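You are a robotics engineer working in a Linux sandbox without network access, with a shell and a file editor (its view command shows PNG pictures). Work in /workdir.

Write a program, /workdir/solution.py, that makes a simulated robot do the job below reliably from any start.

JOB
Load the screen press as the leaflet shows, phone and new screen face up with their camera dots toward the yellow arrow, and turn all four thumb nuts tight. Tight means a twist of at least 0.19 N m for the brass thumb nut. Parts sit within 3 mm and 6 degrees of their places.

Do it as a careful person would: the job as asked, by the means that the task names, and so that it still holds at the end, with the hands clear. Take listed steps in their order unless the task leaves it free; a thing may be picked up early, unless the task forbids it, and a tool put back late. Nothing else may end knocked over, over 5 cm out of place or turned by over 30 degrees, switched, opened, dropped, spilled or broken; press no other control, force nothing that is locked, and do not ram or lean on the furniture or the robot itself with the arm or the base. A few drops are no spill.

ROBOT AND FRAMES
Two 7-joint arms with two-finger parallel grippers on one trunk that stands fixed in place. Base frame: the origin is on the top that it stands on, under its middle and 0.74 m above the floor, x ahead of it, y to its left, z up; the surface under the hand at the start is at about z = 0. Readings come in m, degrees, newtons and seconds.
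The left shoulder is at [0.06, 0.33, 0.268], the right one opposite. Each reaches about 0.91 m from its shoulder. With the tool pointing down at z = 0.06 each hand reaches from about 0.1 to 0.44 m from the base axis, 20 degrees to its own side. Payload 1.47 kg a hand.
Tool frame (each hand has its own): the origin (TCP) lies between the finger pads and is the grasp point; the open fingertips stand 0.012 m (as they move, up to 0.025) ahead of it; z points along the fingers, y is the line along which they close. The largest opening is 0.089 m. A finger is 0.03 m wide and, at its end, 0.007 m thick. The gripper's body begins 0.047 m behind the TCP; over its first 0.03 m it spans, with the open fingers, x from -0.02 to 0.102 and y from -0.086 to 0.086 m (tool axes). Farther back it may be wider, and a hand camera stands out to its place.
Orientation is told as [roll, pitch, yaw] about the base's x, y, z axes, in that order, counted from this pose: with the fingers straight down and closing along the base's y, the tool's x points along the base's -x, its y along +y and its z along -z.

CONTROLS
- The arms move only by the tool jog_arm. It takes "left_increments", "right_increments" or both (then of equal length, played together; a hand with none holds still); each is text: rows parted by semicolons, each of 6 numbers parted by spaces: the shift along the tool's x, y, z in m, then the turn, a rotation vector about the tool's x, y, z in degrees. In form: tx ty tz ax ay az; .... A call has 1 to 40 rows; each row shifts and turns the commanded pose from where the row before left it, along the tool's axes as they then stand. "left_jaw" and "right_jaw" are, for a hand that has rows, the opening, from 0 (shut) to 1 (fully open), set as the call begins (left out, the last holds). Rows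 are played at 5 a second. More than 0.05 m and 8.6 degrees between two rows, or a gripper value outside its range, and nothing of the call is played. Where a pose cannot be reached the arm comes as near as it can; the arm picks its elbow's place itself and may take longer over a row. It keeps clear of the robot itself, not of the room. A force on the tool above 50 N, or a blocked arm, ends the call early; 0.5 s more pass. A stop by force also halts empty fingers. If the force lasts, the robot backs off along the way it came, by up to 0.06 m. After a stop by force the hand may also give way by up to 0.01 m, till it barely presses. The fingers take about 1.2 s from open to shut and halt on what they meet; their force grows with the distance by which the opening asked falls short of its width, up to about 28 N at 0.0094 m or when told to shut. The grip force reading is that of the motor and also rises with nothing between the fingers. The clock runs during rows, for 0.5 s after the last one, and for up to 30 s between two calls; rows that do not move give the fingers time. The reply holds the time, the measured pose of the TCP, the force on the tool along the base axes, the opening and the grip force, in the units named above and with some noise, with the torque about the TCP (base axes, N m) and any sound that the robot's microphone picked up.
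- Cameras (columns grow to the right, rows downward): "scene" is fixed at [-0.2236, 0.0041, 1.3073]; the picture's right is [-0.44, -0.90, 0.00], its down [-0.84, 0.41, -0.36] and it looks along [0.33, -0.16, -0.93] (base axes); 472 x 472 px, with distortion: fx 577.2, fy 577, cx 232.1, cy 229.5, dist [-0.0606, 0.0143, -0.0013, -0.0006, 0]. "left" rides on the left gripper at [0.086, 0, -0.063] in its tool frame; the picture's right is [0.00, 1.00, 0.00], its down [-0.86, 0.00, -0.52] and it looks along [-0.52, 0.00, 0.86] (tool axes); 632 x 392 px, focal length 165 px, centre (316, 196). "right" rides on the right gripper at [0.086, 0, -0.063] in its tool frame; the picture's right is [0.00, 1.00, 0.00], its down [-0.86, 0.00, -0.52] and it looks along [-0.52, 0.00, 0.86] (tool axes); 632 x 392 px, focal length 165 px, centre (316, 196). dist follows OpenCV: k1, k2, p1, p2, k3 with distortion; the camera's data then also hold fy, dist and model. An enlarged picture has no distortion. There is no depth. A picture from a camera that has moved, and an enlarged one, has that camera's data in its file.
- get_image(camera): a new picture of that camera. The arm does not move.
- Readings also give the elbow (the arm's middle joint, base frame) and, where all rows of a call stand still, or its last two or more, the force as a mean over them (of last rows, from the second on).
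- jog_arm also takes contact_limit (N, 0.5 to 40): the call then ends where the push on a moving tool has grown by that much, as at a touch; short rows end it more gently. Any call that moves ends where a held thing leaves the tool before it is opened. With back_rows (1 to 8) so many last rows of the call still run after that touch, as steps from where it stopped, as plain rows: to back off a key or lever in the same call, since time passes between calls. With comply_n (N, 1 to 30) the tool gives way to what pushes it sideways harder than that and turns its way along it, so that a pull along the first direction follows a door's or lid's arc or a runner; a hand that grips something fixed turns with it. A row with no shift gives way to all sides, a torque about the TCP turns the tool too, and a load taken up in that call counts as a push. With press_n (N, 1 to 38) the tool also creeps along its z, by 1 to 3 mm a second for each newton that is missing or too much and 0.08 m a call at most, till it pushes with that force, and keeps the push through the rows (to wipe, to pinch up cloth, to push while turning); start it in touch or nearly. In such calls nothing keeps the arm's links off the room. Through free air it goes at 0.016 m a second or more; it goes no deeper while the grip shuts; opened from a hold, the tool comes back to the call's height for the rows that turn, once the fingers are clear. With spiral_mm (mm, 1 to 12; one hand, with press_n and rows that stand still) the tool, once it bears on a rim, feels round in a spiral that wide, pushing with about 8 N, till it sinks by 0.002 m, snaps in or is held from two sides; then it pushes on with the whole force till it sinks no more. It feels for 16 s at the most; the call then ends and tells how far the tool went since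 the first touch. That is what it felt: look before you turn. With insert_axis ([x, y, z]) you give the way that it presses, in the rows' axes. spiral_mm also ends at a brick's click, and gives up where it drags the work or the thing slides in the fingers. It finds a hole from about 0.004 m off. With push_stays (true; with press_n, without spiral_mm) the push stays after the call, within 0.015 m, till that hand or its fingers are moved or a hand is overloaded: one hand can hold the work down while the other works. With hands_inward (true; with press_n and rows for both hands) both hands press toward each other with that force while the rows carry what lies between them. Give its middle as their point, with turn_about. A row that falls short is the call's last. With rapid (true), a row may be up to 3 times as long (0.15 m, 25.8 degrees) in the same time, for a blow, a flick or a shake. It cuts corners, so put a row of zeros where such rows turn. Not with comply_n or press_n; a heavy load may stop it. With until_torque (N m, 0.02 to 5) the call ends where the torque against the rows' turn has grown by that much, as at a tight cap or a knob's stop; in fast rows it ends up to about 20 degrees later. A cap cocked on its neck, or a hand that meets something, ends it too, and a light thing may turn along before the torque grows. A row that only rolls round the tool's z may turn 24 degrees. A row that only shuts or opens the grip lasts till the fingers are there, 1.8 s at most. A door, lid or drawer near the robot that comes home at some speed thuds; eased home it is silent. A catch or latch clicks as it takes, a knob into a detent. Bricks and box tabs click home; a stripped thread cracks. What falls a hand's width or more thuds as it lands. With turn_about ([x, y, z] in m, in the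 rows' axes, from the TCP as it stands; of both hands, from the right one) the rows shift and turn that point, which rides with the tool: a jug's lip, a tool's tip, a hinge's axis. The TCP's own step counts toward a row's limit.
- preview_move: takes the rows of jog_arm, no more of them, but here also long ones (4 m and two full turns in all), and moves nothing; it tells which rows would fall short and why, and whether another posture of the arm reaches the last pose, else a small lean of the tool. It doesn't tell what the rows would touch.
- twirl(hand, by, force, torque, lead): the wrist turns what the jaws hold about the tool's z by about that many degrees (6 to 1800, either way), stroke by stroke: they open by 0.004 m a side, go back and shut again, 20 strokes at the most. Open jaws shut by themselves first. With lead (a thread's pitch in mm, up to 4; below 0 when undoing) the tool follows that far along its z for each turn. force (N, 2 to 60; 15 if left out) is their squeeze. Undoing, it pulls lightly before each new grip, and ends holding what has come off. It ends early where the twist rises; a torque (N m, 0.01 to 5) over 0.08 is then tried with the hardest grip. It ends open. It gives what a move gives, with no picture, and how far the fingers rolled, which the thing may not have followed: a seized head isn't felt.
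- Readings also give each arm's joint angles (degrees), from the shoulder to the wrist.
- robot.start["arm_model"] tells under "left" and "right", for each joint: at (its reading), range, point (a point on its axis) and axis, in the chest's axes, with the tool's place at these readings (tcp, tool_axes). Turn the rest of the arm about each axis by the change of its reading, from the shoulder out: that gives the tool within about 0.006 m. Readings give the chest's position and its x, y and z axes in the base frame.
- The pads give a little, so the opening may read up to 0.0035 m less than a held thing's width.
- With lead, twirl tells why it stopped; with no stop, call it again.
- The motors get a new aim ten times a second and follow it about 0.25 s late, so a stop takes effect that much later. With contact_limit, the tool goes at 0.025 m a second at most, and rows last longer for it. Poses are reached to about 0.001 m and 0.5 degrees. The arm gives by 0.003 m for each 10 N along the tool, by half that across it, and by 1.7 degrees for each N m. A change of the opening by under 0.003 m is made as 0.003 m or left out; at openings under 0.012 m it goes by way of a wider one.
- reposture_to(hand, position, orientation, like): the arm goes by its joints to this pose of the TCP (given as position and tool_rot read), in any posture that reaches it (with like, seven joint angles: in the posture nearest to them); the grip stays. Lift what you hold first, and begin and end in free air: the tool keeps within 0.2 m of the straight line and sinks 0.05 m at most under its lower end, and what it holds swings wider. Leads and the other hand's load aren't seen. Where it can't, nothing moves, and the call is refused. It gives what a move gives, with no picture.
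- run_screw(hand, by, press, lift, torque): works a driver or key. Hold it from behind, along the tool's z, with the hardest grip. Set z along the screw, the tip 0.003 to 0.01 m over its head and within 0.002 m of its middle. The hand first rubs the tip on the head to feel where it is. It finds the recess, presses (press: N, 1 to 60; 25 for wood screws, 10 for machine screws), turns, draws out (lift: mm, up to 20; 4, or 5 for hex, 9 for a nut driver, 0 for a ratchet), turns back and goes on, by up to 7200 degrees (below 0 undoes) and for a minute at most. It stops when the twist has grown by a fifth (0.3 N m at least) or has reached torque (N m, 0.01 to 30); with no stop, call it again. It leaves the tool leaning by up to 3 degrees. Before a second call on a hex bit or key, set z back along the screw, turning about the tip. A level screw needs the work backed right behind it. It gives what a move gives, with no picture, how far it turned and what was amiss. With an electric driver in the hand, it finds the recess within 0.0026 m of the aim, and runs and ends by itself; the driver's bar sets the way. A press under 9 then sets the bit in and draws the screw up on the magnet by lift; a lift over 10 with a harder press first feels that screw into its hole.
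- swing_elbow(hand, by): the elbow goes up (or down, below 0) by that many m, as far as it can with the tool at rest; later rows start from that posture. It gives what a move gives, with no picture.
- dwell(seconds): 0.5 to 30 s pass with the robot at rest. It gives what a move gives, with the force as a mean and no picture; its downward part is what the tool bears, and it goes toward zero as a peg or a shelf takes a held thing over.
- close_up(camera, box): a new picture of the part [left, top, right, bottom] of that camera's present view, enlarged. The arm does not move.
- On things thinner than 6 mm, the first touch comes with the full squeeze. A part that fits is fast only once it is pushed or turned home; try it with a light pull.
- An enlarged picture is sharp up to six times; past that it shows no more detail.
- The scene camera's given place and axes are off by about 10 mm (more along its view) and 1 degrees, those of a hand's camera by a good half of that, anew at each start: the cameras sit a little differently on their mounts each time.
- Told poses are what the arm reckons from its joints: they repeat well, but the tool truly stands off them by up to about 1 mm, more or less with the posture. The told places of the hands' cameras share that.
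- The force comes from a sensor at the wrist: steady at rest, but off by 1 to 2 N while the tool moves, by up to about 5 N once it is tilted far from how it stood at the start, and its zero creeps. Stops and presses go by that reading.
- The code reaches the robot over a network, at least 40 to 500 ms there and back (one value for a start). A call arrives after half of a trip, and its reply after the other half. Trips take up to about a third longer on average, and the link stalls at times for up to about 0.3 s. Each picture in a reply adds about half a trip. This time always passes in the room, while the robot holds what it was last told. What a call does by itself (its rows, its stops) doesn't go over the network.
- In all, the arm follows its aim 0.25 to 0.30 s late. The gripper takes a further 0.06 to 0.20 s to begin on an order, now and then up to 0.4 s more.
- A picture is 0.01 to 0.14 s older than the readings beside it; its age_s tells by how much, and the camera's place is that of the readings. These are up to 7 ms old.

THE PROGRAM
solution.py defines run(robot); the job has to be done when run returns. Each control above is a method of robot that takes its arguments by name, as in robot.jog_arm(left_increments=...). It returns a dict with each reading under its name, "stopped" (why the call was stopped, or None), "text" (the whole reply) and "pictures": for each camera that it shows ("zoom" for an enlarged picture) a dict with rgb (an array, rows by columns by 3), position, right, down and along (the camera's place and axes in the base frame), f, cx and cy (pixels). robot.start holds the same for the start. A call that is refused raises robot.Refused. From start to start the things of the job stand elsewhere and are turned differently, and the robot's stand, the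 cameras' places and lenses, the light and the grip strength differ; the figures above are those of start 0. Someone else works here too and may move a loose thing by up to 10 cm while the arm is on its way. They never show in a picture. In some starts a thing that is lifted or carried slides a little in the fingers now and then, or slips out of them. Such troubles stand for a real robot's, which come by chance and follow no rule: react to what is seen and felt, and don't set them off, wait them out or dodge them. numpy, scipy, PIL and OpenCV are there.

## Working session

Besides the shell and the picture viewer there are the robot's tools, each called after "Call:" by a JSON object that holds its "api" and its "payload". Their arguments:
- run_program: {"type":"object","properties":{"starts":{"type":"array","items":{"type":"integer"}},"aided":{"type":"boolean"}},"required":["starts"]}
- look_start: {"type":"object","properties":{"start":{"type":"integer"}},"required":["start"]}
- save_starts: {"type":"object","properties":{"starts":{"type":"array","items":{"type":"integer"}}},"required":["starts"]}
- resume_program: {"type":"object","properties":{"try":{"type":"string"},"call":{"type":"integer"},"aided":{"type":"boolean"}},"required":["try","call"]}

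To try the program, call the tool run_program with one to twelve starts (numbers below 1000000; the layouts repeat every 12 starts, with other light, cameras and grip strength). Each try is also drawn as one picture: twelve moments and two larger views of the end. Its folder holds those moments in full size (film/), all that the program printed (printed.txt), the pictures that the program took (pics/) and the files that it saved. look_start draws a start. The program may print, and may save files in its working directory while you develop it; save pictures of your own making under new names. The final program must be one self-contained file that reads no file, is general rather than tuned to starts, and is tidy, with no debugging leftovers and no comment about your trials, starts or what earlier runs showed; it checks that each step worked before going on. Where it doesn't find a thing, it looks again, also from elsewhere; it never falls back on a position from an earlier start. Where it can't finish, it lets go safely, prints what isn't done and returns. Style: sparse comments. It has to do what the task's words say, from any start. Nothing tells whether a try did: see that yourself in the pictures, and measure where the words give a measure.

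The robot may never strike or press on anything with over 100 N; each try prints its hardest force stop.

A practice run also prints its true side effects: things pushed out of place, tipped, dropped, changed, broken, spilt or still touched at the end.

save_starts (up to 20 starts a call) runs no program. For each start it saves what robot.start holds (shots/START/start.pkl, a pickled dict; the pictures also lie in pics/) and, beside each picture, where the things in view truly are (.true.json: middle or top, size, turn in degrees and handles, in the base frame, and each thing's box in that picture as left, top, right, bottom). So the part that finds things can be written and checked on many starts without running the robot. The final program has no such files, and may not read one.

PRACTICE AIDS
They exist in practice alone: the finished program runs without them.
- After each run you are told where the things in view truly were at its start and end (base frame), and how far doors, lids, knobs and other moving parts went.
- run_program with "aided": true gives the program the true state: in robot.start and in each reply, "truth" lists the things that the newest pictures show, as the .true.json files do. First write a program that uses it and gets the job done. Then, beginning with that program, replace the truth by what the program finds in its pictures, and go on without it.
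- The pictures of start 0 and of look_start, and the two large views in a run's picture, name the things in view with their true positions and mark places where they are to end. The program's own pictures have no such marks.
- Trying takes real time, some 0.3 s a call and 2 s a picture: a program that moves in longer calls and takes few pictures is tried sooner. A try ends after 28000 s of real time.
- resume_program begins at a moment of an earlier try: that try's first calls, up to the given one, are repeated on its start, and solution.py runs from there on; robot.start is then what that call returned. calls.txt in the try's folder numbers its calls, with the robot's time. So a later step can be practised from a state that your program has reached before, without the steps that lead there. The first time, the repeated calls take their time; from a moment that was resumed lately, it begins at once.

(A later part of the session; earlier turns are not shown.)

```bash
cd /workdir && cat src/a_motion.py src/b_camera.py
```

```text
"""Load the screen press as its leaflet shows and tighten the four thumb nuts."""
import collections
import contextlib
import functools
import itertools
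import math

import cv2
import numpy as np
from scipy.ndimage import gaussian_filter1d, map_coordinates
from scipy.optimize import least_squares
from scipy.spatial.transform import Rotation

UP = np.array([0., 0., 1.])
OPEN = .0889
HOVER = .125
CLUTTER = .066
Pose = collections.namedtuple('Pose', 'p R')


class Trouble(Exception):
    """A step did not work, but may be tried again."""


class Unreachable(Trouble):
    """The arm has no way to a pose."""


class Hopeless(Exception):
    """The job cannot go on."""


def unit(v):
    return v / np.linalg.norm(v, axis=-1, keepdims=True)


def wrap(a):
    return (a + 180) % 360 - 180


def turn(axis, degrees):
    return Rotation.from_rotvec(np.radians(degrees) * np.asarray(axis, float)).as_matrix()


def angle_of(R):
    return math.degrees(Rotation.from_matrix(R).magnitude())


def heading(v):
    return math.degrees(math.atan2(v[1], v[0]))


def level(degrees):
    return np.array([math.cos(math.radians(degrees)), math.sin(math.radians(degrees)), 0.])


def tool_axes(side, lean=0.):
    """Fingers down and the camera toward the heading `side`; `lean` tips the body that way too."""
    return turn(UP, side) @ turn([0, 1, 0], lean) @ np.diag([1., -1., -1.])


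def tip_depth(opening):
    """How far the fingertips stand ahead of the TCP."""
    return math.sqrt(.055 ** 2 - (.0355 - (OPEN - opening) / 2) ** 2) - .0300


# ---------------------------------------------------------------- kinematics

SHOULDER = {'left': np.array([.06, .33, .268]), 'right': np.array([.06, -.33, .268])}
SENSE = {'left': -1, 'right': 1}
UPPER, FORE = np.array([.0525, 0, .293]), np.array([-.0775, 0, .3425])
WRIST_OFFSET, HAND_LENGTH = .076, .2468
LOW = np.array([-175, -116, -175, -3, -175, -95, -175.])
HIGH = np.array([175, 118, 175, 181, 175, 178, 175.])
PLAIN, FOLDED = (0, 25, -25), (-150, -142, -160, -168, -130, -115)
HOME = {'left': np.array([.33, .36, .18]), 'right': np.array([.28, -.54, .18])}


def forward(name, q):
    """TCP, tool axes and balls (x, y, z, radius) round the links, for rows of joint angles."""
    q = np.radians(np.atleast_2d(q))
    R, frames = np.eye(3), []
    for j in range(7):
        R = R @ Rotation.from_rotvec(q[:, j, None] * ([0, 1, 0] if j % 2 else SENSE[name] * UP)).as_matrix()
        frames.append(R)
    shoulder = SHOULDER[name]
    elbow = shoulder + frames[2] @ UPPER
    wrist = elbow + frames[3] @ FORE
    neck = wrist - WRIST_OFFSET * frames[5][:, :, 0]
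    links = ((shoulder, 0, [(0, s * .045, 0, .06) for s in (-1, 1)]),
             (shoulder, 2, [(0, 0, z, .058) for z in (.1, .2)]),
             (elbow, 3, [(0, s * .045, 0, .058) for s in (-1, 1)] + [(-.0775, 0, z, .052) for z in (.06, .15, .24)]),
             (wrist, 4, [(0, s * .045, 0, .05) for s in (-1, 1)]),
             (neck, 6, [(0, 0, z, .045) for z in (0, .05, .1)]))
    balls = [np.c_[base + frames[j] @ b[:3], np.full(len(q), b[3])] for base, j, some in links for b in some]
    return neck + HAND_LENGTH * R[:, :, 2], R * [-1, -1, 1], np.stack(balls, 1)


def inverse(name, p, R, swivel):
    """Joint angles for a pose. The wrist stands `swivel` degrees round the tool from the shoulder's side."""
    sense, z = SENSE[name], R[:, 2]
    neck = p - HAND_LENGTH * z
    back = (SHOULDER[name] - neck) * [1, 1, 0]
    aside = turn(-z, swivel * sense) @ unit(back - z * (back @ z))
    wrist, axis6 = neck + WRIST_OFFSET * aside, np.cross(z, aside)
    span = np.linalg.norm(wrist - SHOULDER[name])
    upper, fore = np.linalg.norm(UPPER), np.linalg.norm(FORE)
    if not abs(upper - fore) < span < upper + fore:
        return []
    line = (wrist - SHOULDER[name]) / span
    bend = math.acos((span ** 2 + fore ** 2 - upper ** 2) / (2 * span * fore)) + math.atan2(-FORE[0], FORE[2])
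    flat = line - axis6 * (line @ axis6)
    c = math.cos(bend) / np.linalg.norm(flat)
    if abs(c) > 1:
        return []
    across = math.sqrt(1 - c * c) * np.cross(axis6, unit(flat))
    axis5 = c * unit(flat) - across * math.copysign(1, across[2])
    axis4 = unit(np.cross(line, axis5))
    elbow = wrist - FORE[2] * axis5 - FORE[0] * np.cross(axis4, axis5)
    axis3 = turn(axis4, -math.degrees(math.atan2(UPPER[0], UPPER[2]))) @ unit(elbow - SHOULDER[name])

    def angle(a, b, axis):
        return math.degrees(math.atan2(np.cross(a, b) @ axis, a @ b))

    rest = [angle(axis3, axis5, axis4) % 360, sense * angle(axis4, axis6, axis5), angle(axis5, z, axis6),
            sense * angle(axis6, -R[:, 1], z)]
    axis2 = unit(np.cross(UP, axis3))
    found = [np.r_[sense * angle(np.array([0, 1., 0]), a, UP), angle(UP, axis3, a), sense * angle(a, axis4, axis3), rest]
             for a in (-axis2, axis2)]
    q = min(found, key=lambda q: abs(q[0]) + abs(q[2]))
    return [q] if (q > LOW + 4).all() and (q < HIGH - [5, 5, 5, 3, 5, 5, 8]).all() else []


def finger_points(opening):
    tip, y = tip_depth(opening), opening / 2
    side = [(x, y + t, tip - up) for x in np.linspace(-.015, .015, 7)
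            for t, up in ((.001, 0), (.007, 0), (.007, .007), (.0125, .013), (.0125, .025), (.0125, .036), (.019, .046))]
    return np.array([(a, s * b, c) for a, b, c in side for s in (-1, 1)])


def body_points(opening):
    points = [(x * half, y, z) for half, z in ((.02, -.042), (.026, -.07), (.034, -.1))
              for x in (-1, 1) for y in np.linspace(-.052, .052, 5)]
    points += [(0, s * (.054 + .37 * opening), -.035 - .35 * opening) for s in (-1, 1)]
    points += [(x, y, z) for x, z in ((.075, -.055), (.102, -.047), (.106, -.075), (.09, -.12), (.06, -.13))
               for y in (-.018, .018)]
    points += [(-.055, y, z) for y in (-.015, .015) for z in (-.08, -.12)]
    return np.array(points)


def box_distance(P, middle, half):
    d = np.abs(P - middle) - half
    return np.linalg.norm(np.maximum(d, 0), axis=-1) + np.minimum(d.max(-1), 0)


def post_distance(P, xy, radius, top):
    d = np.stack([np.linalg.norm(P[..., :2] - xy[:2], axis=-1) - radius, P[..., 2] - top], -1)
    return np.linalg.norm(np.maximum(d, 0), axis=-1) + np.minimum(d.max(-1), 0)


def trunk_distance(P):
    """Distance from the robot's mast, and from the columns of its arms with the space that it keeps round them."""
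    x, y, z = np.moveaxis(P, -1, 0)
    gaps = [np.hypot(x + .015 + .25 * np.maximum(z - .125, 0), y) - .024, post_distance(P, np.zeros(2), .052, .05),
            post_distance(P, np.zeros(2), .042, .09), box_distance(P, [-.019, 0, .106], [.091, .027, .022])]
    for base in SHOULDER.values():
        guard = np.minimum(post_distance(P, base, .08, .1), post_distance(P, base, .069, .13))
        gaps += [post_distance(P, base, .065, .014), post_distance(P, base, .048, .33), np.maximum(guard, .033 - z),
                 box_distance(P, base * [1, 1, 0] + [-.06, 0, .02], [.045, .03, .03])]
    return np.min(gaps, 0)


class Room:
    """What stands fixed round the arms."""
    LEAFLET_WIDTH, LEAFLET_HEIGHT, LEAFLET_SLOPE = .43, .262, 58.

    def __init__(self):
        self.leaflet = None

    def leaflet_distance(self, P):
        foot, facing, half = (np.array([.43, -.15, 0]), 0., .33) if self.leaflet is None else self.leaflet
        d = (P - foot) @ turn(UP, facing)
        slope = level(self.LEAFLET_SLOPE)
        d = np.stack([d[..., 2] * slope[0] - d[..., 0] * slope[1], np.abs(d[..., 1]) - half,
                      d[..., 2] - self.LEAFLET_HEIGHT], -1)
        return np.linalg.norm(np.maximum(d, 0), axis=-1) + np.minimum(d.max(-1), 0)

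    def distance(self, P):
        """Distance from the walls, the furniture behind and the leaflet."""
        x, y, z = np.moveaxis(P, -1, 0)
        walls = np.min([.635 - x, y + .826, .57 - y], 0) - np.clip(z / 10, 0, .01)
        return np.min([walls, np.maximum(x + .15, z - .36), self.leaflet_distance(P)], 0)

    def shows(self, camera, P):
        """Whether points lie on the bench with nothing fixed in front of them."""
        ray = P[..., None, :] + np.linspace(0, .8, 12)[:, None] * (camera - P[..., None, :])
        gap = np.minimum(self.distance(ray), trunk_distance(ray)).min(-1)
        return (gap > 0) & (P[..., 0] > -.13) & (P[..., 1] < .325)


def row_text(rows):
    return '; '.join(' '.join('%.6f' % v for v in row) for row in rows)


class Arm:
    def __init__(self, robot, name, room):
        self.robot, self.name, self.room = robot, name, room
        self.other = None
        self.load = np.empty((0, 3))
        self.parked = forward(name, self.home_posture(PLAIN if name == 'left' else FOLDED))[2][0]
        self.read(robot.start)
        self.jaw = self.opening

    def read(self, reply):
        name = self.name
        self.reply = reply
        self.p = np.array(reply[name + '_position'], float)
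        self.R = Rotation.from_euler('xyz', reply[name + '_tool_rot'], degrees=True).as_matrix() * [-1, 1, -1]
        self.q = np.array(reply[name + '_joint angles'], float)
        self.opening = reply[name + '_opening']
        self.force = np.array(reply.get(name + '_mean force', reply[name + '_force']), float)
        self.torque = np.array(reply[name + '_wrist_torque'], float)
        return reply

    @property
    def pose(self):
        return Pose(self.p, self.R)

    def distance(self, P):
        """Distance of points from the room, the trunk and the other arm, which waits at its home."""
        balls = self.other.parked
        other = (np.linalg.norm(P[..., None, :] - balls[:, :3], axis=-1) - balls[:, 3]).min(-1) - .04
        return np.min([self.room.distance(P) - np.clip(P[..., 2] / 7, .001, .008), trunk_distance(P), other], 0)

    def hand_points(self, p, R, opening):
        points = np.r_[body_points(opening), finger_points(opening)[::5], self.load]
        return p[:, None] + points @ R.transpose(0, 2, 1)

    def clearance(self, q, opening):
        """Least distance from anything, for each row of joint angles."""
        p, R, balls = forward(self.name, q)
        P, links = self.hand_points(p, R, opening), balls[:, 4:]
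        heights = links[..., 2] + np.eye(links.shape[1])[-1] * .025 - CLUTTER
        fixed = (np.minimum(self.distance(links[..., :3]), heights) - links[..., 3]).min(1)
        end = np.concatenate([np.dstack([P, np.zeros(P.shape[:2])]), balls[:, 9:]], 1)
        own = np.linalg.norm(end[:, :, None, :3] - balls[:, None, :4, :3], axis=-1) - end[..., 3:] - balls[:, None, :4, 3]
        fore = np.linalg.norm(P[:, :, None] - balls[:, None, 6:9, :3], axis=-1) - balls[:, None, 6:9, 3]
        return np.min([self.distance(P).min(1), fixed, own.min((1, 2)) + .004, fore.min((1, 2)) + .004], 0)

    def posture(self, poses, wrists, opening=None):
        """A posture for the first pose from which the others can be reached as well; or None."""
        for swivel in wrists:
            found = []
            for p, R in poses:
                found += inverse(self.name, p, R, swivel)
            if len(found) == len(poses) and np.ptp(found, axis=0)[6] < 90:
                if self.clearance(np.array(found), opening or self.opening).min() > 0:
                    return found[0]

    @staticmethod
    def wrists_of(q):
        return FOLDED if abs(q[4]) > 90 else PLAIN

    def polar(self, pose):
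        """A pose as bearing and distance from the shoulder, height, the camera's heading and the tool's tilt."""
        d, tilt = pose.p - SHOULDER[self.name], Rotation.align_vectors(pose.R[:, 2], -UP)[0]
        return np.r_[heading(d), np.hypot(*d[:2]), pose.p[2], heading(tilt.inv().apply(pose.R[:, 0])),
                     tilt.as_rotvec(degrees=True)[:2]]

    def last_joint(self, state):
        """About where the last joint would stand at a polar pose."""
        d = state - self.polar(self.pose)
        return self.q[6] - SENSE[self.name] * (d[3] - d[0])

    def path(self, stops, pace=1.):
        """Places and axes of the rows that lead evenly through some polar poses."""
        states = []
        for a, b in zip(stops, stops[1:]):
            d = b - a
            length = np.linalg.norm([math.radians(d[0]) * max(a[1], b[1]), d[1], d[2]])
            states += list(np.linspace(a, b, int(max(length / .035, np.linalg.norm(d[3:]) / 7.8) / pace) + 2)[1:])
        places = [SHOULDER[self.name] * [1, 1, 0] + s[1] * level(s[0]) + s[2] * UP for s in states]
        return np.array(places), np.array([turn([s[4], s[5], 0], 1) @ tool_axes(s[3]) for s in states])

    def gaps(self, stops):
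        """The clearance of the hand along a path."""
        return self.distance(self.hand_points(*self.path([stops[0]] + stops), self.opening)).min(1)

    def ways_out(self, state):
        """Lists of polar poses that lead from one into the open."""
        x, y, z = self.path([state, state])[0][0]
        wide = self.polar(Pose(np.array([np.clip(x, .26, .31), y, max(z, HOVER)]), tool_axes(0)))
        outward = state + [0, max(0, .2 - state[1]), 0, 0, 0, 0]
        return [[]] + [first + [wide + [0, 0, 0, state[3] + along, 0, 0]]
                       for first in ([], [outward]) for along in {0, round(wide[0] - state[0])}]

    def routes(self, goal, last_joint):
        """The clear routes to a pose, the shorter ones first."""
        start, end = self.polar(self.pose), self.polar(goal)
        end[3] += 360 * round(SENSE[self.name] * (self.last_joint(end) - last_joint) / 360)
        routes = [[start, *a, *b[::-1], end] for a in self.ways_out(start) for b in self.ways_out(end)]
        for stops in sorted(routes, key=lambda stops: len(self.path(stops, 2)[0]) + len(stops)):
            if all(abs(self.last_joint(stop)) < 178 for stop in stops[1:-1]):
                places, axes = self.path([start] + stops)
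                gaps, behind = self.gaps(stops), self.room.distance(places - HAND_LENGTH * axes[:, :, 2])
                if gaps.min() > min(.008, gaps[[0, -1]].min() - .001) and behind.min() > min(.13, behind[[0, -1]].min() - .03):
                    yield stops

    def can_follow(self, places, axes):
        """Whether the robot itself finds all these poses in reach."""
        text = self.robot.preview_move(**{self.name + '_increments': row_text(self.rows(places, axes))})['text']
        if 'fall short' in text: log('preview', self.name, self.q.round(), len(places), places[-1].round(3), round(heading(axes[-1][:, 0])), text[:REFUSAL].replace('\n', ' '))  #DEV
        return 'fall short' not in text

    def try_routes(self, goal, last_joint, then=()):
        for stops in itertools.islice(self.routes(goal, last_joint), 3):
            places, axes = self.path(stops, 3)
            if self.can_follow([*places, *then], [*axes] + [goal.R] * len(then)):
                stopped = self.follow(*self.path(stops, 1 if not len(self.load) else .8))['stopped']
                if stopped and "robot's body" not in stopped:
                    raise Trouble(stopped)
                if np.linalg.norm(self.p - goal.p) > .005: log('fell short', self.name, self.q, goal.p, self.p)  #DEV
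                return not stopped and np.linalg.norm(self.p - goal.p) < .01
        return False

    def travel(self, goal, q, then=()):
        """Go through free air to a pose for which q is a posture, provided that the places `then` are in reach from it."""
        wrists = self.wrists_of(q)
        if wrists is self.wrists_of(self.q) and self.try_routes(goal, q[6], then):
            return
        if not (self.reposture(wrists) and self.try_routes(goal, q[6], then)):
            raise Unreachable('the %s arm finds no way' % self.name)

    def park(self, last_joint=None):
        if last_joint is None and np.linalg.norm(self.p - HOME[self.name]) < .02:
            return
        last_joint = np.clip(self.q[6], -120, 120) if last_joint is None else last_joint
        home = self.polar(Pose(HOME[self.name], tool_axes(0)))
        goal = Pose(HOME[self.name], tool_axes(SENSE[self.name] * (self.last_joint(home) - last_joint)))
        if not self.try_routes(goal, last_joint):
            self.move(np.r_[self.p[:2], max(self.p[2], goal.p[2])])
            self.swing(self.home_posture(self.wrists_of(self.q)))

    def home_posture(self, wrists):
        side = heading(HOME[self.name] - SHOULDER[self.name]) + wrists[0] * SENSE[self.name]
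        return inverse(self.name, HOME[self.name], tool_axes(side), wrists[0])[0]

    def reposture(self, wrists):
        """Take up the standard posture in the open; tells whether that changed anything."""
        q = self.home_posture(wrists)
        if np.abs(q - self.q).max() < 10:
            return False
        self.park(q[6])
        self.swing(q)
        return True

    def swing(self, q):
        """Go by the joints to a posture, in short stretches where the robot refuses a long one."""
        (p,), (R,), _ = forward(self.name, q)
        angles = Rotation.from_matrix(R * [-1, 1, -1]).as_euler('xyz', degrees=True)
        try:
            self.read(self.robot.reposture_to(hand=self.name, position=p.tolist(), orientation=angles.tolist(), like=q.tolist()))
        except self.robot.Refused:
            log('refused', self.name, self.q.round(), q.round(), p.round(3))  #DEV
            if np.abs(q - self.q).max() < 25:
                raise Unreachable('the %s arm is refused its way' % self.name) from None
            self.swing((self.q + q) / 2)
            self.swing(q)
        if np.abs(q - self.q).max() > 25: log('other posture', self.name, q.round(), self.q)  #DEV
        if self.reply['stopped']:
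            raise Trouble(self.reply['stopped'])

    def jog(self, rows, **options):
        return self.read(self.robot.jog_arm(**{self.name + '_increments': row_text(rows)}, **options))

    def rows(self, places, axes):
        poses = [self.pose, *zip(places, axes)]
        return [np.r_[(b - a) @ A, Rotation.from_matrix(A.T @ B).as_rotvec(degrees=True)]
                for (a, A), (b, B) in zip(poses, poses[1:])]

    def follow(self, places, axes, rest=1, **options):
        """Jog through a row of poses."""
        rows = self.rows(places, axes) + [np.zeros(6)] * rest
        for first in range(0, len(rows), 40):
            if self.jog(rows[first:first + 40], **options)['stopped']:
                break
        return self.reply

    def roll(self, degrees):
        """Turn the tool about its own axis."""
        count = int(abs(degrees) / 16) + 1
        if self.jog([[0, 0, 0, 0, 0, degrees / count]] * count + [np.zeros(6)])['stopped']:
            raise Trouble(self.reply['stopped'])

    def move(self, p, R=None, step=.03, **options):
        """Go in a straight line; returns why the move was stopped, if it was."""
        spin = np.zeros(3) if R is None else Rotation.from_matrix(self.R.T @ R).as_rotvec(degrees=True)
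        n = int(max(np.linalg.norm(p - self.p) / step, np.linalg.norm(spin) / 7)) + 1
        shares = np.arange(1, n + 1) / n
        return self.follow([self.p + t * (p - self.p) for t in shares], [self.R @ turn(spin, t) for t in shares],
                           **options)['stopped']

    def go(self, p, R=None, **options):
        stopped = self.move(p, R, **options)
        if stopped or np.linalg.norm(self.p - p) > .005:
            raise Trouble(stopped or 'the %s arm fell short' % self.name)

    def settle(self, p, R, within=.0002):
        for _ in range(4):
            if np.linalg.norm(self.p - p) < within and angle_of(self.R.T @ R) < .25:
                break
            self.go(p, R, rest=2)

    def rest(self):
        self.jog([np.zeros(6)] * 3)

    def grip(self, opening):
        self.jaw = float(np.clip(opening, 0, OPEN))
        rows = 3 + int(abs(self.opening - self.jaw) / .014)
        self.jog([np.zeros(6)] * rows, **{self.name + '_jaw': self.jaw / OPEN})


# ---------------------------------------------------------------- cameras

def picture_axes(picture):
    return Rotation.from_matrix(np.array([picture['right'], picture['down'], picture['along']], float).T).as_matrix()


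class Eye:
    """A hand's camera, with the correction (shift and turn) of its told place and of its colours."""

    def __init__(self, arm):
        picture = arm.robot.start['pictures'][arm.name]
        self.arm = arm
        self.size = np.array(picture['rgb'].shape[1::-1])
        self.f, self.centre = picture['f'], np.array([picture['cx'], picture['cy']])
        self.place = (picture['position'] - arm.p) @ arm.R
        self.axes = arm.R.T @ picture_axes(picture)
        self.offset = np.zeros(6)
        self.gains = np.ones(3, np.float32)

    def look(self, at=None, zoom=1.6):
        """An enlarged picture round a point, or of what lies under the camera."""
        arm, half = self.arm, self.size / zoom / 2
        middle = self.centre * [1, 0]
        if at is not None:
            d = ((at - arm.p) @ arm.R - self.place) @ self.axes - self.offset[:3]
            middle = self.centre + self.f * d[:2] / max(d[2], .01)
        middle = np.clip(middle, half, self.size - half)
        reply = arm.robot.close_up(camera=arm.name, box=np.r_[middle - half, middle + half].round(2).tolist())
        self.truth = reply.get('truth')  #DEV
        return View(reply['pictures']['zoom'], self)


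def balance(eye, views):
    """Set the camera's colours so that the bench is grey."""
    rgb = np.concatenate([view.rgb[::4, ::4].reshape(-1, 3) for view in views]) + 1.
    rgb = rgb[(rgb.min(1) > 35) & (rgb.max(1) < 230)]
    eye.gains = np.median(rgb.mean(1, keepdims=True) / rgb, 0).astype(np.float32)
    for view in views:
        view.__dict__.pop('tones', None)


class View:
    """A picture and the camera that took it."""

    def __init__(self, picture, eye):
        self.eye = eye
        self.rgb = picture['rgb']
        self.f, self.centre = picture['f'], np.array([picture['cx'], picture['cy']]) - .5
        self.told = np.array(picture['position'], float), picture_axes(picture)
        R = self.told[1] @ eye.axes.T
        self.tool, self.opening = Pose(self.told[0] - R @ eye.place, R), eye.arm.opening
        self.correct()
        keep(self)  #DEV

    def correct(self):
        (p, R), offset = self.told, self.eye.offset
        self.p, self.R = p + R @ offset[:3], R @ Rotation.from_rotvec(offset[3:]).as_matrix()
        return self

    def tones(self):
        """Lightness, red against green and yellow against blue, as logarithms, which shadows change little."""
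        logs = np.log(cv2.GaussianBlur(self.rgb * self.eye.gains, (0, 0), .7) + 8)
        return logs @ np.array([[1 / 3, 1, .5], [1 / 3, -1, .5], [1 / 3, 0, -1]], np.float32)

    def pixel(self, P):
        d = (P - self.p) @ self.R
        return self.centre + self.f * d[..., :2] / np.maximum(d[..., 2:], 1e-3)

    def point(self, uv, z):
        """Where the ray through a pixel meets the height z."""
        ray = np.concatenate([uv - self.centre, np.full_like(uv[..., :1], self.f)], -1) @ self.R.T
        return self.p + ray * (z - self.p[2]) / np.minimum(ray[..., 2:], -1e-3)

    def grain(self, P):
        """The size of a pixel at a point."""
        return (P - self.p) @ self.R[:, 2] / self.f

    def sees(self, P):
        """Whether points are in the picture and not behind the gripper."""
        uv = self.pixel(P)
        seen = ((uv > 2) & (uv < np.array(self.rgb.shape[1::-1]) - 3)).all(-1)
        (p, R), opening = self.tool, self.opening
        camera, d = (self.p - p) @ R, (P - self.p) @ R
        for x in (.016, 0, -.016):
            share = (x - camera[0]) / np.minimum(d[..., 0], -1e-6)
            y, z = np.abs(camera[1] + share * d[..., 1]) - opening / 2, camera[2] + share * d[..., 2] - tip_depth(opening)
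            seen &= ~((share < 1) & (z < .001) & ((y > .0005) & (y < .009 - .5 * z) | (z < -.055)))
        return seen

    def sample(self, uv):
        grid = uv.reshape(len(uv), -1, 2).astype(np.float32)
        return cv2.remap(self.tones, grid, None, cv2.INTER_LINEAR, borderMode=cv2.BORDER_REPLICATE).reshape(*uv.shape[:-1], 3)
```

```bash
cd /workdir && sed -n 1,520p src/e_job.py
```

```text
# ---------------------------------------------------------------- grips

Approach = collections.namedtuple('Approach', 'arm p R opening q')
GRIP_HEIGHTS = {PEG: .015, SLEEVE: .014, NUT: .005}
SHIFTS = 0, .012, -.012, .024, -.024, .036, -.036
SMALL_LEANS, LARGE_LEANS = (5, -5, 9, -9), (0, 9, -9, 20, -20, 28, -30, -42, -55, -62)
FINGER, PAD_LENGTH, THIN = .03, .036, .005
HAND_BOXES = np.array([[[0, 0, -.06], [.022, .052, .018]], [[0, 0, -.15], [.034, .052, .06]],
                       [[.085, 0, -.088], [.02, .018, .038]], [[-.03, 0, -.1], [.025, .015, .02]]])


def lowest_point(pose, opening):
    return (pose.p + finger_points(opening) @ pose.R.T)[:, 2].min()


def span(held):
    """The width of a part between the fingers."""
    return np.ptp(held.at(held.kind.hull)[:, 1])


def bites(held, least=.0022):
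    """Whether the pads reach far enough over the flanks of a part between them, or over its faces."""
    kind, P = held.kind, held.at(held.kind.flanks)
    depths = np.minimum(tip_depth(span(held)) - P[..., 2], FINGER / 2 - np.abs(P[..., 0])).max(1)
    if abs(held.R[1, 2]) > .8:
        return depths.max() + kind.round * kind.width / 4 > least
    return depths.min() > min(least, kind.height / 4) and tip_depth(span(held)) - P[..., 2].max(1).min() < PAD_LENGTH


def squared(held):
    """A part as the closing fingers line it up."""
    x, y, z = held.R.T
    if not held.kind.round:
        return Part(held.kind, held.p * [1, 0, 1], Rotation.align_vectors(x * [1, 0, 1], x)[0].as_matrix() @ held.R)
    if abs(z[1]) > .7:
        y, z = np.array([1, 0, 0]), np.array([0, np.sign(z[1]), 0])
    else:
        y, z = np.array([0, 1, 0]), unit(z * [1, 0, 1])
    return Part(held.kind, held.p * [1, 0, 1], np.array([np.cross(y, z), y, z], float).T)


def grip_pose(part, R, aim, corner, floor):
    """The pose that brings the closed fingertips, `corner` off their middle, to a point, or as near as the floor allows."""
    width = span(part.seen_from(Pose(aim, R)))
    p = aim - R @ [corner, 0, tip_depth(width)]
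    return Pose(p + max(0, floor + .0007 - lowest_point(Pose(p, R), width)) * UP, R)


def plain_grips(part, leans, floor):
    """Poses, each with a cost, for gripping a part that is more or less the right way up."""
    kind, axis = part.kind, heading(part.R[:, 0])
    height = GRIP_HEIGHTS.get(kind, min(.001, kind.height - .0037)) - kind.height / 2
    sides = range(0, 360, 15) if kind.round else (axis, axis + 180)
    shifts = SHIFTS if part.astray and not kind.round else (0,)
    roll = 0 if kind.round else math.degrees(math.asin(np.clip(part.R[2, 1], -1, 1)))
    shares = (0,) if abs(roll) < 3 else (0, .3, .65, 1) if abs(roll) < 55 else ()
    for side, lean, shift, share in itertools.product(sides, leans, shifts, shares):
        slope = Rotation.align_vectors(turn(part.R[:, 0], -share * roll) @ part.R[:, 2], UP)[0].as_matrix()
        R = tool_axes(side, lean) if kind.round else slope @ tool_axes(side, lean)
        corner = .012 * np.clip(lean / 35, -1, 1) if abs(lean) > 10 else .007 * (kind is SLEEVE)
        aim = part.at([shift, 0, height]) + R[:, 2] * kind.width / 2 * abs(level(share * roll)[1])
        slant = abs(share * roll) / 8 + max(0, abs(share * roll) - 7) / 3 * (kind.height < THIN)
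        yield abs(lean) / 10 + abs(shift) * 80 + slant, grip_pose(part, R, aim, corner, floor)


def pinches(part):
    """Grips from its upper edge across the thickness of a flat part that leans steeply."""
    kind, down = part.kind, -part.R[:, 1] * np.sign(part.R[2, 1])
    for shift, x in itertools.product(SHIFTS, (part.R[:, 0], -part.R[:, 0])) if down[2] < -.47 and not kind.round else ():
        p = part.at([shift, 0, 0]) + (.012 - kind.width / 2 - tip_depth(kind.height)) * down
        yield abs(shift) * 80 + 10 * (1.3 + down[2]), Pose(p, np.array([x, np.cross(down, x), down]).T)


def low_grip(part, side, lean, ahead, depth):
    """A pose with the lowest point of the fingertips `ahead` of a part's middle and up to `depth` under it."""
    aim = part.p + ahead * level(side) - depth * UP
    return grip_pose(part, tool_axes(side, lean), aim, FINGER / 2 * np.sign(lean), part.foot)


def righting_grips(part):
    """Slanting grips by which a toppled part can be given a quarter turn toward standing, and be set down so."""
    turns = range(0, 360, 15) if part.R[2, 2] < -.7 else (0,) if part.kind in (PEG, NUT) else (0, 180)
    for rising, lean in itertools.product(heading(part.R[:, 2]) + np.array(turns), (35, -55)):
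        end = ((part.at(part.kind.hull) - part.p) @ level(rising)).min()
        aheads = end + FINGER * math.cos(math.radians(lean)) + np.arange(.001, -.009, -.001)
        poses = (low_grip(part, rising + 180 * (lean < 0), lean, ahead * np.sign(lean), .02) for ahead in aheads)
        yield from ((0, pose) for pose in itertools.islice((pose for pose in poses if bites(part.seen_from(pose))), 1))


def lifting_grips(part):
    """Grips, across it or from end to end, by which a toppled part can be taken out of a tight spot."""
    turns = range(0, 360, 30 if part.R[2, 2] < -.7 else 90)
    for angle, lean, ahead in itertools.product(turns, (0, 15, -15, 30, -30, -45, -58), (0, .006, -.006, .012, -.012, .019, -.019)):
        yield abs(lean) / 15 + abs(ahead) * 100 + (angle % 180 > 0), low_grip(part, heading(part.R[:, 2]) + angle, lean, ahead, .006)


def pushes(part, stroke, floor):
    """Poses, each with a cost, with the shut fingertips behind a part that is to make a stroke."""
    way = unit(stroke)
    line = part.p - np.outer(np.arange(.08, 0, -.001), way - part.R[:, 2] * (way @ part.R[:, 2]) * (not part.kind.round))
    edge = line[np.argmax(part.distance(line) < .0005)]
    edge[2] = max(floor + .0005, part.foot if part.kind.round else edge[2] - part.kind.height / 2 - .003)
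    for side in heading(way) + np.arange(0, 360, 90) if part.kind.round or np.abs(way @ part.R).max() > .85 else ():
        poses = (Pose(edge + tip_depth(0) * UP - back * way, tool_axes(side)) for back in np.arange(.009, .04, .001))
        yield from itertools.islice(((0, pose) for pose in poses if finger_room(pose, 0, [part]) > .002), 1)


def touches(part, stroke):
    """Poses, each with a cost, with the shut fingertips on top of a part, best near the edge that leads in a stroke."""
    kind, way = part.kind, unit(stroke) @ part.R
    lead = np.clip(2 * way, -1, 1) * [.024, max(0, kind.width / 2 - .011), 0] * (not kind.round)
    for share, side, lean in itertools.product((1, .5, 0), range(0, 360, 30), (0, -25, -50)):
        R = tool_axes(heading(part.R[:, 0]) + side, lean)
        column = part.at(share * lead) + np.outer(np.arange(.03, 0, -.001), UP)
        top = column[np.argmax(part.distance(column) < .0005)]
        for corner in (-FINGER / 2,) if lean else (0, -.01, .01):
            cost = abs(lean) / 10 + abs(corner) * 100 + abs(level(side)[1]) - 3 * share
            yield cost, Pose(top - R @ [corner, 0, tip_depth(0)], R)


def edge_first(target, held):
    """The pose of a flat part, rolled onto one edge as far as that keeps the tool upright which holds it aslant."""
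    roll = min(range(-32, 33, 4), key=lambda roll: (turn([1, 0, 0], roll) @ held.R.T)[2, 2])
    return Part(held.kind, target.p + abs(level(roll)[1]) * held.kind.width / 2 * UP, target.R @ turn([1, 0, 0], roll))


def way_up(p, R):
    """The direction from which open fingers slide past a part: the steepest one, unless the robot's base is in the way."""
    return -R[:, 2] if trunk_distance(p + .025 * UP) < .02 else unit(UP - R[:, 1] * R[2, 1])


def above(p, R, by=.025):
    return p + by * way_up(p, R)


def hover_over(p, R, height=None):
    """Where the tool waits for a pose: a little above it, and from there up the way the fingers lean, by 30 degrees at most."""
    near, back, height = above(p, R), -R[:, 2] * [1, 1, 0], height or max(HOVER, p[2] + .055)
    return near + (height - near[2]) * (UP + back / max(-R[2, 2], 1.7 * np.linalg.norm(back)))


def finger_room(pose, opening, parts):
    """The least distance between a hand and some parts."""
    parts = [part for part in parts if np.linalg.norm(part.p - pose.p) < .25]
    P = pose.p + np.r_[finger_points(opening), body_points(opening)] @ pose.R.T
    gaps = [part.distance(P).min() for part in parts]
    for part in parts:
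        if part.kind.round and part.top > .02:
            gaps.append(box_distance((part.at(part.kind.hull[::4]) - pose.p)[:, None] @ pose.R, *HAND_BOXES.swapaxes(0, 1)).min())
    return min(gaps, default=1.)


def baseline(views):
    """The greatest distance between the cameras of some views."""
    return max((np.linalg.norm(a.p - b.p) for a, b in itertools.combinations(views, 2)), default=0)


def zoom_for(kind, near):
    return (3.6 if near else 2.4) if kind.round else (1.2 if near else 1.7)


class Hand(Arm):
    """An arm with its camera, its own measure of the press, and the part that it holds, in the tool's frame."""

    def __init__(self, robot, name, room):
        super().__init__(robot, name, room)
        self.eye = Eye(self)
        self.usual, self.unusual = (PLAIN, FOLDED) if name == 'left' else (FOLDED, PLAIN)
        self.press = self.marks = self.held = self.first_sight = None

    def hold(self, part):
        self.held = part
        self.load = np.empty((0, 3)) if part is None else part.at(part.kind.hull[::3])

    def approach(self, pose, opening, wrists):
        """The way down to a pose; or None."""
        p, R = pose
        q = self.posture([Pose(at, R) for at in (hover_over(p, R), above(p, R), p)], wrists, opening)
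        return None if q is None else Approach(self, p, R, opening, q)

    def effort(self, pose):
        """A cost for rolling far, and for coming near the end of the last joint."""
        joint = wrap(self.last_joint(self.polar(pose)))
        return abs(joint - self.q[6]) / 200 + max(0, abs(joint) - 90) / 50

    def second_sight(self, at, zoom):
        """A view with the hand rolled aside, if there is room for that."""
        start, toward = self.polar(self.pose), np.copysign(1, self.q[6]) * SENSE[self.name]
        for roll in toward * np.array([80, -80, 50, -50]):
            stops = [start, start + [0, 0, 0, roll, 0, 0]]
            gaps = self.gaps(stops)
            if gaps.min() > min(.006, gaps[0] - .001) and self.can_follow(*self.path(stops, 3)):
                self.roll(-roll)
                return [self.eye.look(at, zoom)]
        return []

    def sight_held(self):
        """The held part as the camera shows it now, in the tool's frame."""
        kind = self.held.kind
        view = self.eye.look(self.held.within(self).p, zoom_for(kind, True))
        guess = self.held.within(view.tool)
        seen = max((fit(Part(kind, guess.p - sag * UP, guess.R), [view], reach, (.004, .0008, .004, 0, .04, .01), self.R)
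                    for reach, sag in ((.003, 0), (.003, .003), (.003, .006), (.009, 0))), key=lambda part: part.match)
        held = seen.seen_from(view.tool)
        held.match = seen.match
        log('   held', ((held.p - self.held.p) * 1e3).round(1), Rotation.from_matrix(held.R @ self.held.R.T).as_rotvec(degrees=True).round(1), round(held.match, 2), self.opening)  #DEV
        KEPT[-1]['held'] = (self.held.kind.name, self.held.p, self.held.R)  #DEV
        return held

    def grips_still(self):
        self.rest()
        return self.opening > self.jaw + .0022

    def allow_for(self, before, now, least):
        """Shift the held part along its length by the difference of two sights, if that is large and clear."""
        shift = (now.p - before.p) @ self.held.R[:, 0]
        if now.match < .58 or abs(shift) < least:
            return False
        log('SLID', (shift * 1e3).round(1), least)  #DEV
        self.hold(Part(now.kind, self.held.at([shift, 0, 0]), self.held.R))
        self.first_sight = now
        return True

    def has_slid(self):
        if self.held.kind.round:
            return False
        clear = self.first_sight.match > .55
        return self.allow_for(self.first_sight if clear else self.held, self.sight_held(), .002 if clear else .004)

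    def feel_down(self, p, R, force=3, step=.03):
        """Go toward a pose; tells whether something was met on the way."""
        return bool(self.move(p, R, step, contact_limit=force, rest=0))

    def rise(self):
        """Leave the parts below by the way of the approach, first drawing a load away from what overhangs it."""
        if self.p[2] > HOVER - .005:
            return
        p, R = above(*self.pose, .007), self.R
        if self.held and not self.held.kind.round:
            def room(shift):
                path = np.linspace(p + shift, hover_over(p + shift, R), 12)
                return min(self.distance(path[:, None] + self.load @ R.T).min(), .008)

            shift = max((d * level(heading(R[:, 0])) for d in (0, .01, -.01, .02, -.02, .03, -.03)), key=room)
            if shift.any():
                self.move(p, R)
                self.move(p + shift, R, contact_limit=5)
        near, top = above(self.p, R), hover_over(self.p, R)
        places = [above(self.p, R, .008), *np.linspace(near, top, int(np.linalg.norm(top - near) / .03) + 2)]
        if self.follow(places, [R] * len(places))['stopped']:
            raise Trouble(self.reply['stopped'])

    def release(self, opening):
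        self.grip(opening)
        self.hold(None)
        self.rise()


# ---------------------------------------------------------------- the job

def places():
    """Where the parts belong, in the frame of the press and in the order of the leaflet."""
    yield from (Part(PEG, hole + (PEG.height / 2 - .01) * UP) for hole in HOLES)
    top = 0
    for kind in SHEETS:
        yield Part(kind, (top + kind.height / 2) * UP)
        top += kind.height
    yield from (Part(SLEEVE, stud + SLEEVE.height / 2 * UP) for stud in STUDS)
    yield from (Part(BAR, [x, 0, top + BAR.height / 2], turn(UP, 90)) for x in STUDS[:2, 0])
    yield from (Part(NUT, stud + (top + BAR.height + NUT.height / 2) * UP) for stud in STUDS)
    yield Part(TOKEN, PIN + TOKEN.height / 2 * UP)


def supports(rest):
    """The two ribs that a flat part is laid out on, and the piece of tray under them."""
    apart, x = .03 if rest.kind is BAR else .042, rest.R[:, 0]
    middle = rest.p * [1, 1, 0]
    ribs = [Part(RIB, middle + s * apart * x + RISER * UP, rest.R @ turn(UP, 90)) for s in (-1, 1)]
    return ribs + [Part(BOARD, middle + TRAY * UP, rest.R)] * (rest.kind is not BAR)


Clue = collections.namedtuple('Clue', 'kind p reach tries')
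CLOSE, WIDE, PATIENCE = .07, .16, 10
OUTLOOKS = {'left': [(.28, -.08), (.35, .14), (.15, .12)],
            'right': [(.36, -.54), (.19, -.52), (.28, -.27), (.13, -.16)]}
GUIDE_TOPS = {PEG: BED, TOKEN: BED + .012, SLEEVE: STUD_TOP, BAR: STUD_TOP, NUT: STUD_TOP}
TWISTS = .27, .27, .27, .27, .25, .24, .23, .22
THREAD, SLIDE = .006, .007
MEETING, MEETING_HEADING = np.array([.29, -.15, .2]), 105


class Job:
    def __init__(self, robot):
        self.robot, self.room, self.random = robot, Room(), np.random.default_rng()
        self.left, self.right = self.arms = [Hand(robot, name, self.room) for name in SHOULDER]
        self.left.other, self.right.other = self.right, self.left
        self.places, self.fitted = list(places()), []
        self.overview, self.rests = [], []
        self.loose, self.clues, self.dismissed = [], [], []
        self.blocked, self.missed = [], []
        self.last_seen, self.searches, self.in_doubt = {}, collections.Counter(), False

    @property
    def todo(self):
        return [place for place in self.places if place not in self.fitted]

    def lacks(self, kind):
        """How many parts of a kind are still to be found."""
        return sum(place.kind is kind for place in self.todo) - sum(part.kind is kind for part in self.loose)

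    def hands_for(self, p):
        return sorted(self.arms, key=lambda arm: np.linalg.norm(p - SHOULDER[arm.name]) + .05 * (arm is self.right))

    def choices(self, p):
        """The hands and the postures of their wrists by which to work at a point, the handier ones first."""
        arms = self.hands_for(p)
        return [(arm, arm.usual) for arm in arms] + [(arm, arm.unusual) for arm in arms]

    def fixtures(self, arm):
        return [arm.press] + [part.within(arm.press) for part in [Part(STUD, stud) for stud in STUDS] + self.fitted]

    def obstacles(self, arm):
        return self.loose + self.fixtures(arm) + [part for rest in self.rests for part in supports(rest)]

    def landing(self, arm, place):
        """Where a part comes to rest when it is put in its place; a nut stops on the end of its thread."""
        target = place.within(arm.press)
        target.p[2] += THREAD * (place.kind is NUT)
        return target

    # -------- looking round

    def survey(self):
        first = [View(self.robot.start['pictures'][arm.name], arm.eye) for arm in self.arms]
        self.room.leaflet = find_leaflet(first)
        for arm in self.arms:
            TAG[0] = 'survey'  #DEV
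            views = [view for x, y in OUTLOOKS[arm.name] for view in self.look_from(arm, [x, y, .2], 0)]
            balance(arm.eye, views)
            self.overview += views
            self.measure_press(arm)
        for view in first + self.overview:
            view.correct()
        self.room.leaflet = find_leaflet(first)
        self.loose = recognise(self.overview, self.room, KINDS, self.fixtures(self.left))
        self.rests = [standing(part.kind, part.p, heading(part.R[:, 0])) for part in self.loose if not part.kind.round]
        log('survey', {kind.name: self.lacks(kind) for kind in KINDS if self.lacks(kind)})  #DEV

    def look_from(self, arm, p, side, at=None, zoom=1.6):
        pose = Pose(np.array(p, float), tool_axes(side))
        q = arm.posture([pose], arm.usual)
        if q is not None:
            arm.other.park()
            with contextlib.suppress(Unreachable):
                arm.travel(pose, q)
                return [arm.eye.look(at, zoom)]
        return []

    def measure_press(self, arm):
        found = [pair[0] for pair in map(find_press, self.overview) if pair]
        press = arm.other.press or max(found, key=lambda part: part.match, default=None)
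        if press is None:
            raise Trouble('the press is not to be seen')
        views, first = [], round((heading(arm.R[:, 0]) + SENSE[arm.name] * arm.q[6]) / 45)
        TAG[0] = 'press'  #DEV
        for count, k in enumerate(range(first - 4, first + 4)):
            aside = .04 * level(135 * k + 45)
            for shift in aside, -aside, .05 * level(-60 * SENSE[arm.name]):
                if len(views) <= count:
                    views += self.look_from(arm, press.p + shift + (.105 + .04 * (k % 2)) * UP, 45 * k, press.p, 1.8)
        arm.press = calibrate(arm.eye, views)
        arm.marks = Marks(arm.press, views)

    def press_stands(self, arm):
        """Whether one of the marks on the press is seen where it should be."""
        camera = arm.p + arm.R @ arm.eye.place
        TAG[0] = 'mark'  #DEV
        for mark in sorted((0, 1), key=lambda mark: np.linalg.norm(arm.marks.middle(arm.press, mark) - camera)):
            if arm.marks.confirm(arm.eye.look(arm.marks.middle(arm.press, mark), 2.8), arm.press, mark):
                return True
        return False

    def find_press_again(self, arm):
        """Look at the press from several sides, and follow it if it has moved."""
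        old = guess = arm.press
        TAG[0] = 'again'  #DEV
        for sides in (0, 180), (30, 150, 210, -30), (0, 180, 90, -90):
            views = [view for side in heading(guess.R[:, 0]) + np.array(sides)
                     for view in self.look_from(arm, guess.p + .15 * UP, side, guess.p + .06 * level(side), 1.7)]
            new = arm.marks.locate(views, guess) if views else Part(PRESS, guess.p, guess.R)
            log('PRESS', new.p, round(heading(new.R[:, 0]), 1), round(new.match, 2), len(views))  #DEV
            unmoved = np.abs(new.at(STUDS) - old.at(STUDS)).max() < .0012
            if new.match > (.3 if unmoved else .7):
                for hand in [] if unmoved else self.arms:
                    hand.press = hand.press.seen_from(old).within(new)
                return
            guess = new if new.match > .4 else guess
        raise Trouble('the press cannot be made out')

    def look_round(self, arm, p, side, height, offsets, zoom=1.6):
        """A view of a point from about one side, with the hand at the first of some offsets that it can take."""
        for angle, offset in itertools.product(side + np.array([0, 35, -35]), offsets):
            view = self.look_from(arm, np.r_[p[:2], height] + offset * level(angle), angle, p, zoom)
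            if view:
                return view
        return []

    def look_about(self, p, *stance):
        """Views of a point from three sides, by the nearer hand and, if that gets too few, by the other."""
        views = []
        for arm in self.hands_for(p):
            if len(views) < 2:
                sides = heading(p - SHOULDER[arm.name]) + self.random.uniform(-15, 15) + np.array([60, 180, 300])
                views += [view for side in sides for view in self.look_round(arm, p, side, *stance)]
        return views

    def is_new(self, part):
        """Whether a find is none of the known parts, and lies where a part can lie."""
        known = self.loose + self.dismissed + self.fixtures(self.left)
        return (min(self.room.distance(part.p), trunk_distance(part.p * [1, 1, 0])) > -.003
                and all(old.distance(part.p) > (.002 if old.kind is part.kind else -.001)
                        for old in known if old.kind is not STUD))

    def follow_up(self, clue):
        """Look where a part may be: a wide look gives closer clues, a close one gives the part."""
        kind, wide = clue.kind, clue.reach > CLOSE
        TAG[0] = ('search ' if wide else 'over ') + kind.name  #DEV
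        zoom = 1.6 if wide else zoom_for(kind, False)
        views = [] if wide else self.look_about(clue.p, max(.13, clue.p[2] + .09), (0, -.04, .03, -.08), zoom)
        if baseline(views) < .08:
            views += self.look_about(clue.p * [1, 1, not wide], .18, (-.06, -.01, -.11, .04), zoom)
        found = find_fallen(views, kind, clue.p, clue.reach, self.obstacles(self.left)) if views else []
        log(TAG[0], clue.p.round(3), len(views), 'call', CALLS[0], [(part.p.round(4), part.R[:, 2].round(2), round(part.match, 2), self.is_new(part), 'DOWN' * part.face_down) for part in found if part.match > .35])  #DEV
        self.clues = [other for other in self.clues if other is not clue]
        closer = []
        for part in found:
            if part.match < (.4 if wide else .5 if kind.round else .45) or not self.is_new(part):
                continue
            if wide and all(np.linalg.norm((part.p - other.p)[:2]) > .04 for other in closer):
                closer.append(Clue(kind, part.p, CLOSE, clue.tries))
            elif not wide and self.lacks(kind) > 0:
                part.tries = clue.tries
                self.loose.append(part)
        self.clues[:0] = closer

    def expect(self, kind, p, tries=0):
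        """Note that a part should lie at a point, or else somewhere round it."""
        self.last_seen[kind] = p
        self.clues[:0] = [Clue(kind, p, reach, tries) for reach in (CLOSE, WIDE)]

    def mislay(self, part, reason):
        """Stop trusting the pose of a part; returns the trouble to be raised."""
        self.loose.remove(part)
        self.expect(part.kind, part.p, part.tries)
        return Trouble(reason % part.kind.name)

    def search(self, kind):
        """Look for a missing part in the press, then all over the bench, beginning where one was last seen."""
        self.searches[kind] += 1
        if self.searches[kind] == 1:
            return self.audit()
        if self.searches[kind] == 3:
            self.dismissed = []
        if self.searches[kind] > 3:
            raise Hopeless('no %s is to be found where it can be gripped' % kind.name)
        start = self.last_seen.get(kind, HOME['right'])
        spots = [np.array([x, y, 0]) for x in (0, .19, .38) for y in np.arange(-.7, .5, .19)]
        spots.sort(key=lambda p: np.linalg.norm((p - start)[:2]))
        self.clues = [Clue(kind, p, WIDE, 0) for p in [start] + spots]

    # -------- planning

    def ranked(self, arm, options, wrists):
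        """The ways to those of some (cost, pose, opening) that an arm can take, the cheaper ones first."""
        for _, (p, R), opening in sorted(options, key=lambda option: option[0] + arm.effort(option[1])):
            if not any(way.arm is arm and np.linalg.norm(way.p - p) < .012 and angle_of(way.R.T @ R) < 6 for way in self.blocked):
                yield from filter(None, [arm.approach(Pose(p, R), opening, wrists)])

    def placings(self, arm, held, target, others, wrists):
        """The ways to bring a held part to a pose, those with most room for the fingers first."""
        kind, width, options = held.kind, span(held), []
        flips = (0, 180) if kind in (SLEEVE, TOKEN) or target.toppled else (0,)
        safe_fall = {PEG: .002, SLEEVE: .003}.get(target.upright and kind, .012)
        for angle, flip in itertools.product(range(0, 360, 10 if kind.round else 360 if kind.label else 180), flips):
            R = turn(UP, angle) @ target.R @ turn([0, 1, 0], flip) @ held.R.T
            fall = max(0, -lowest_point(Pose(target.p - R @ held.p, R), width))
            if R[2, 2] < -.4 and fall < safe_fall:
                pose = Pose(target.p - R @ held.p + fall * UP, R)
                gap = min(finger_room(pose, width + slack, others) for slack in (0, .005))
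                if gap > .0008:
                    options.append((-min(gap, .007) * 3000, pose, width + .005))
        return self.ranked(arm, options, wrists)

    def seatings(self, arm, held, place):
        """The ways to bring a held part to its place."""
        others = [part for part in self.fixtures(arm)[1:] if place.kind.round or part.kind.round]
        if abs(held.R[2, 2]) > .97 and abs(held.R[1, 2]) < .09:
            yield from self.placings(arm, held, self.landing(arm, place), others, arm.usual)

    def grips(self, arm, part, poses, wrists, least_gap):
        """The ways to grip a part by some (cost, pose). Poses like one that has missed come last."""
        others = [other for other in self.obstacles(arm) if other is not part and other.top > part.foot + .0015
                  and (part.astray or other.kind is not BOARD)]
        options = []
        for cost, pose in poses:
            held = part.seen_from(pose)
            if bites(held):
                gap, slack = max((min(finger_room(pose, span(held) + slack, others), slack / 2), slack)
                                 for slack in (.013, .008, .005)[:2 + part.astray])
                misses = sum((way.R[:, 1] @ pose.R[:, 1]) ** 4 * max(0, 1 - np.linalg.norm(way.p - pose.p) / .03) for way in self.missed)
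                if gap > least_gap:
                    options.append((cost - gap * 1000 + 7 * misses, pose, span(held) + slack))
        return self.ranked(arm, options, wrists)

    def floor_under(self, part):
        """How low the fingertips may go beside a part."""
        layers = [other.top for other in self.loose + self.fixtures(self.left)
                  if other.kind in (PRESS, *SHEETS) and other.top < part.foot + .0015 and other.covers(part)]
```

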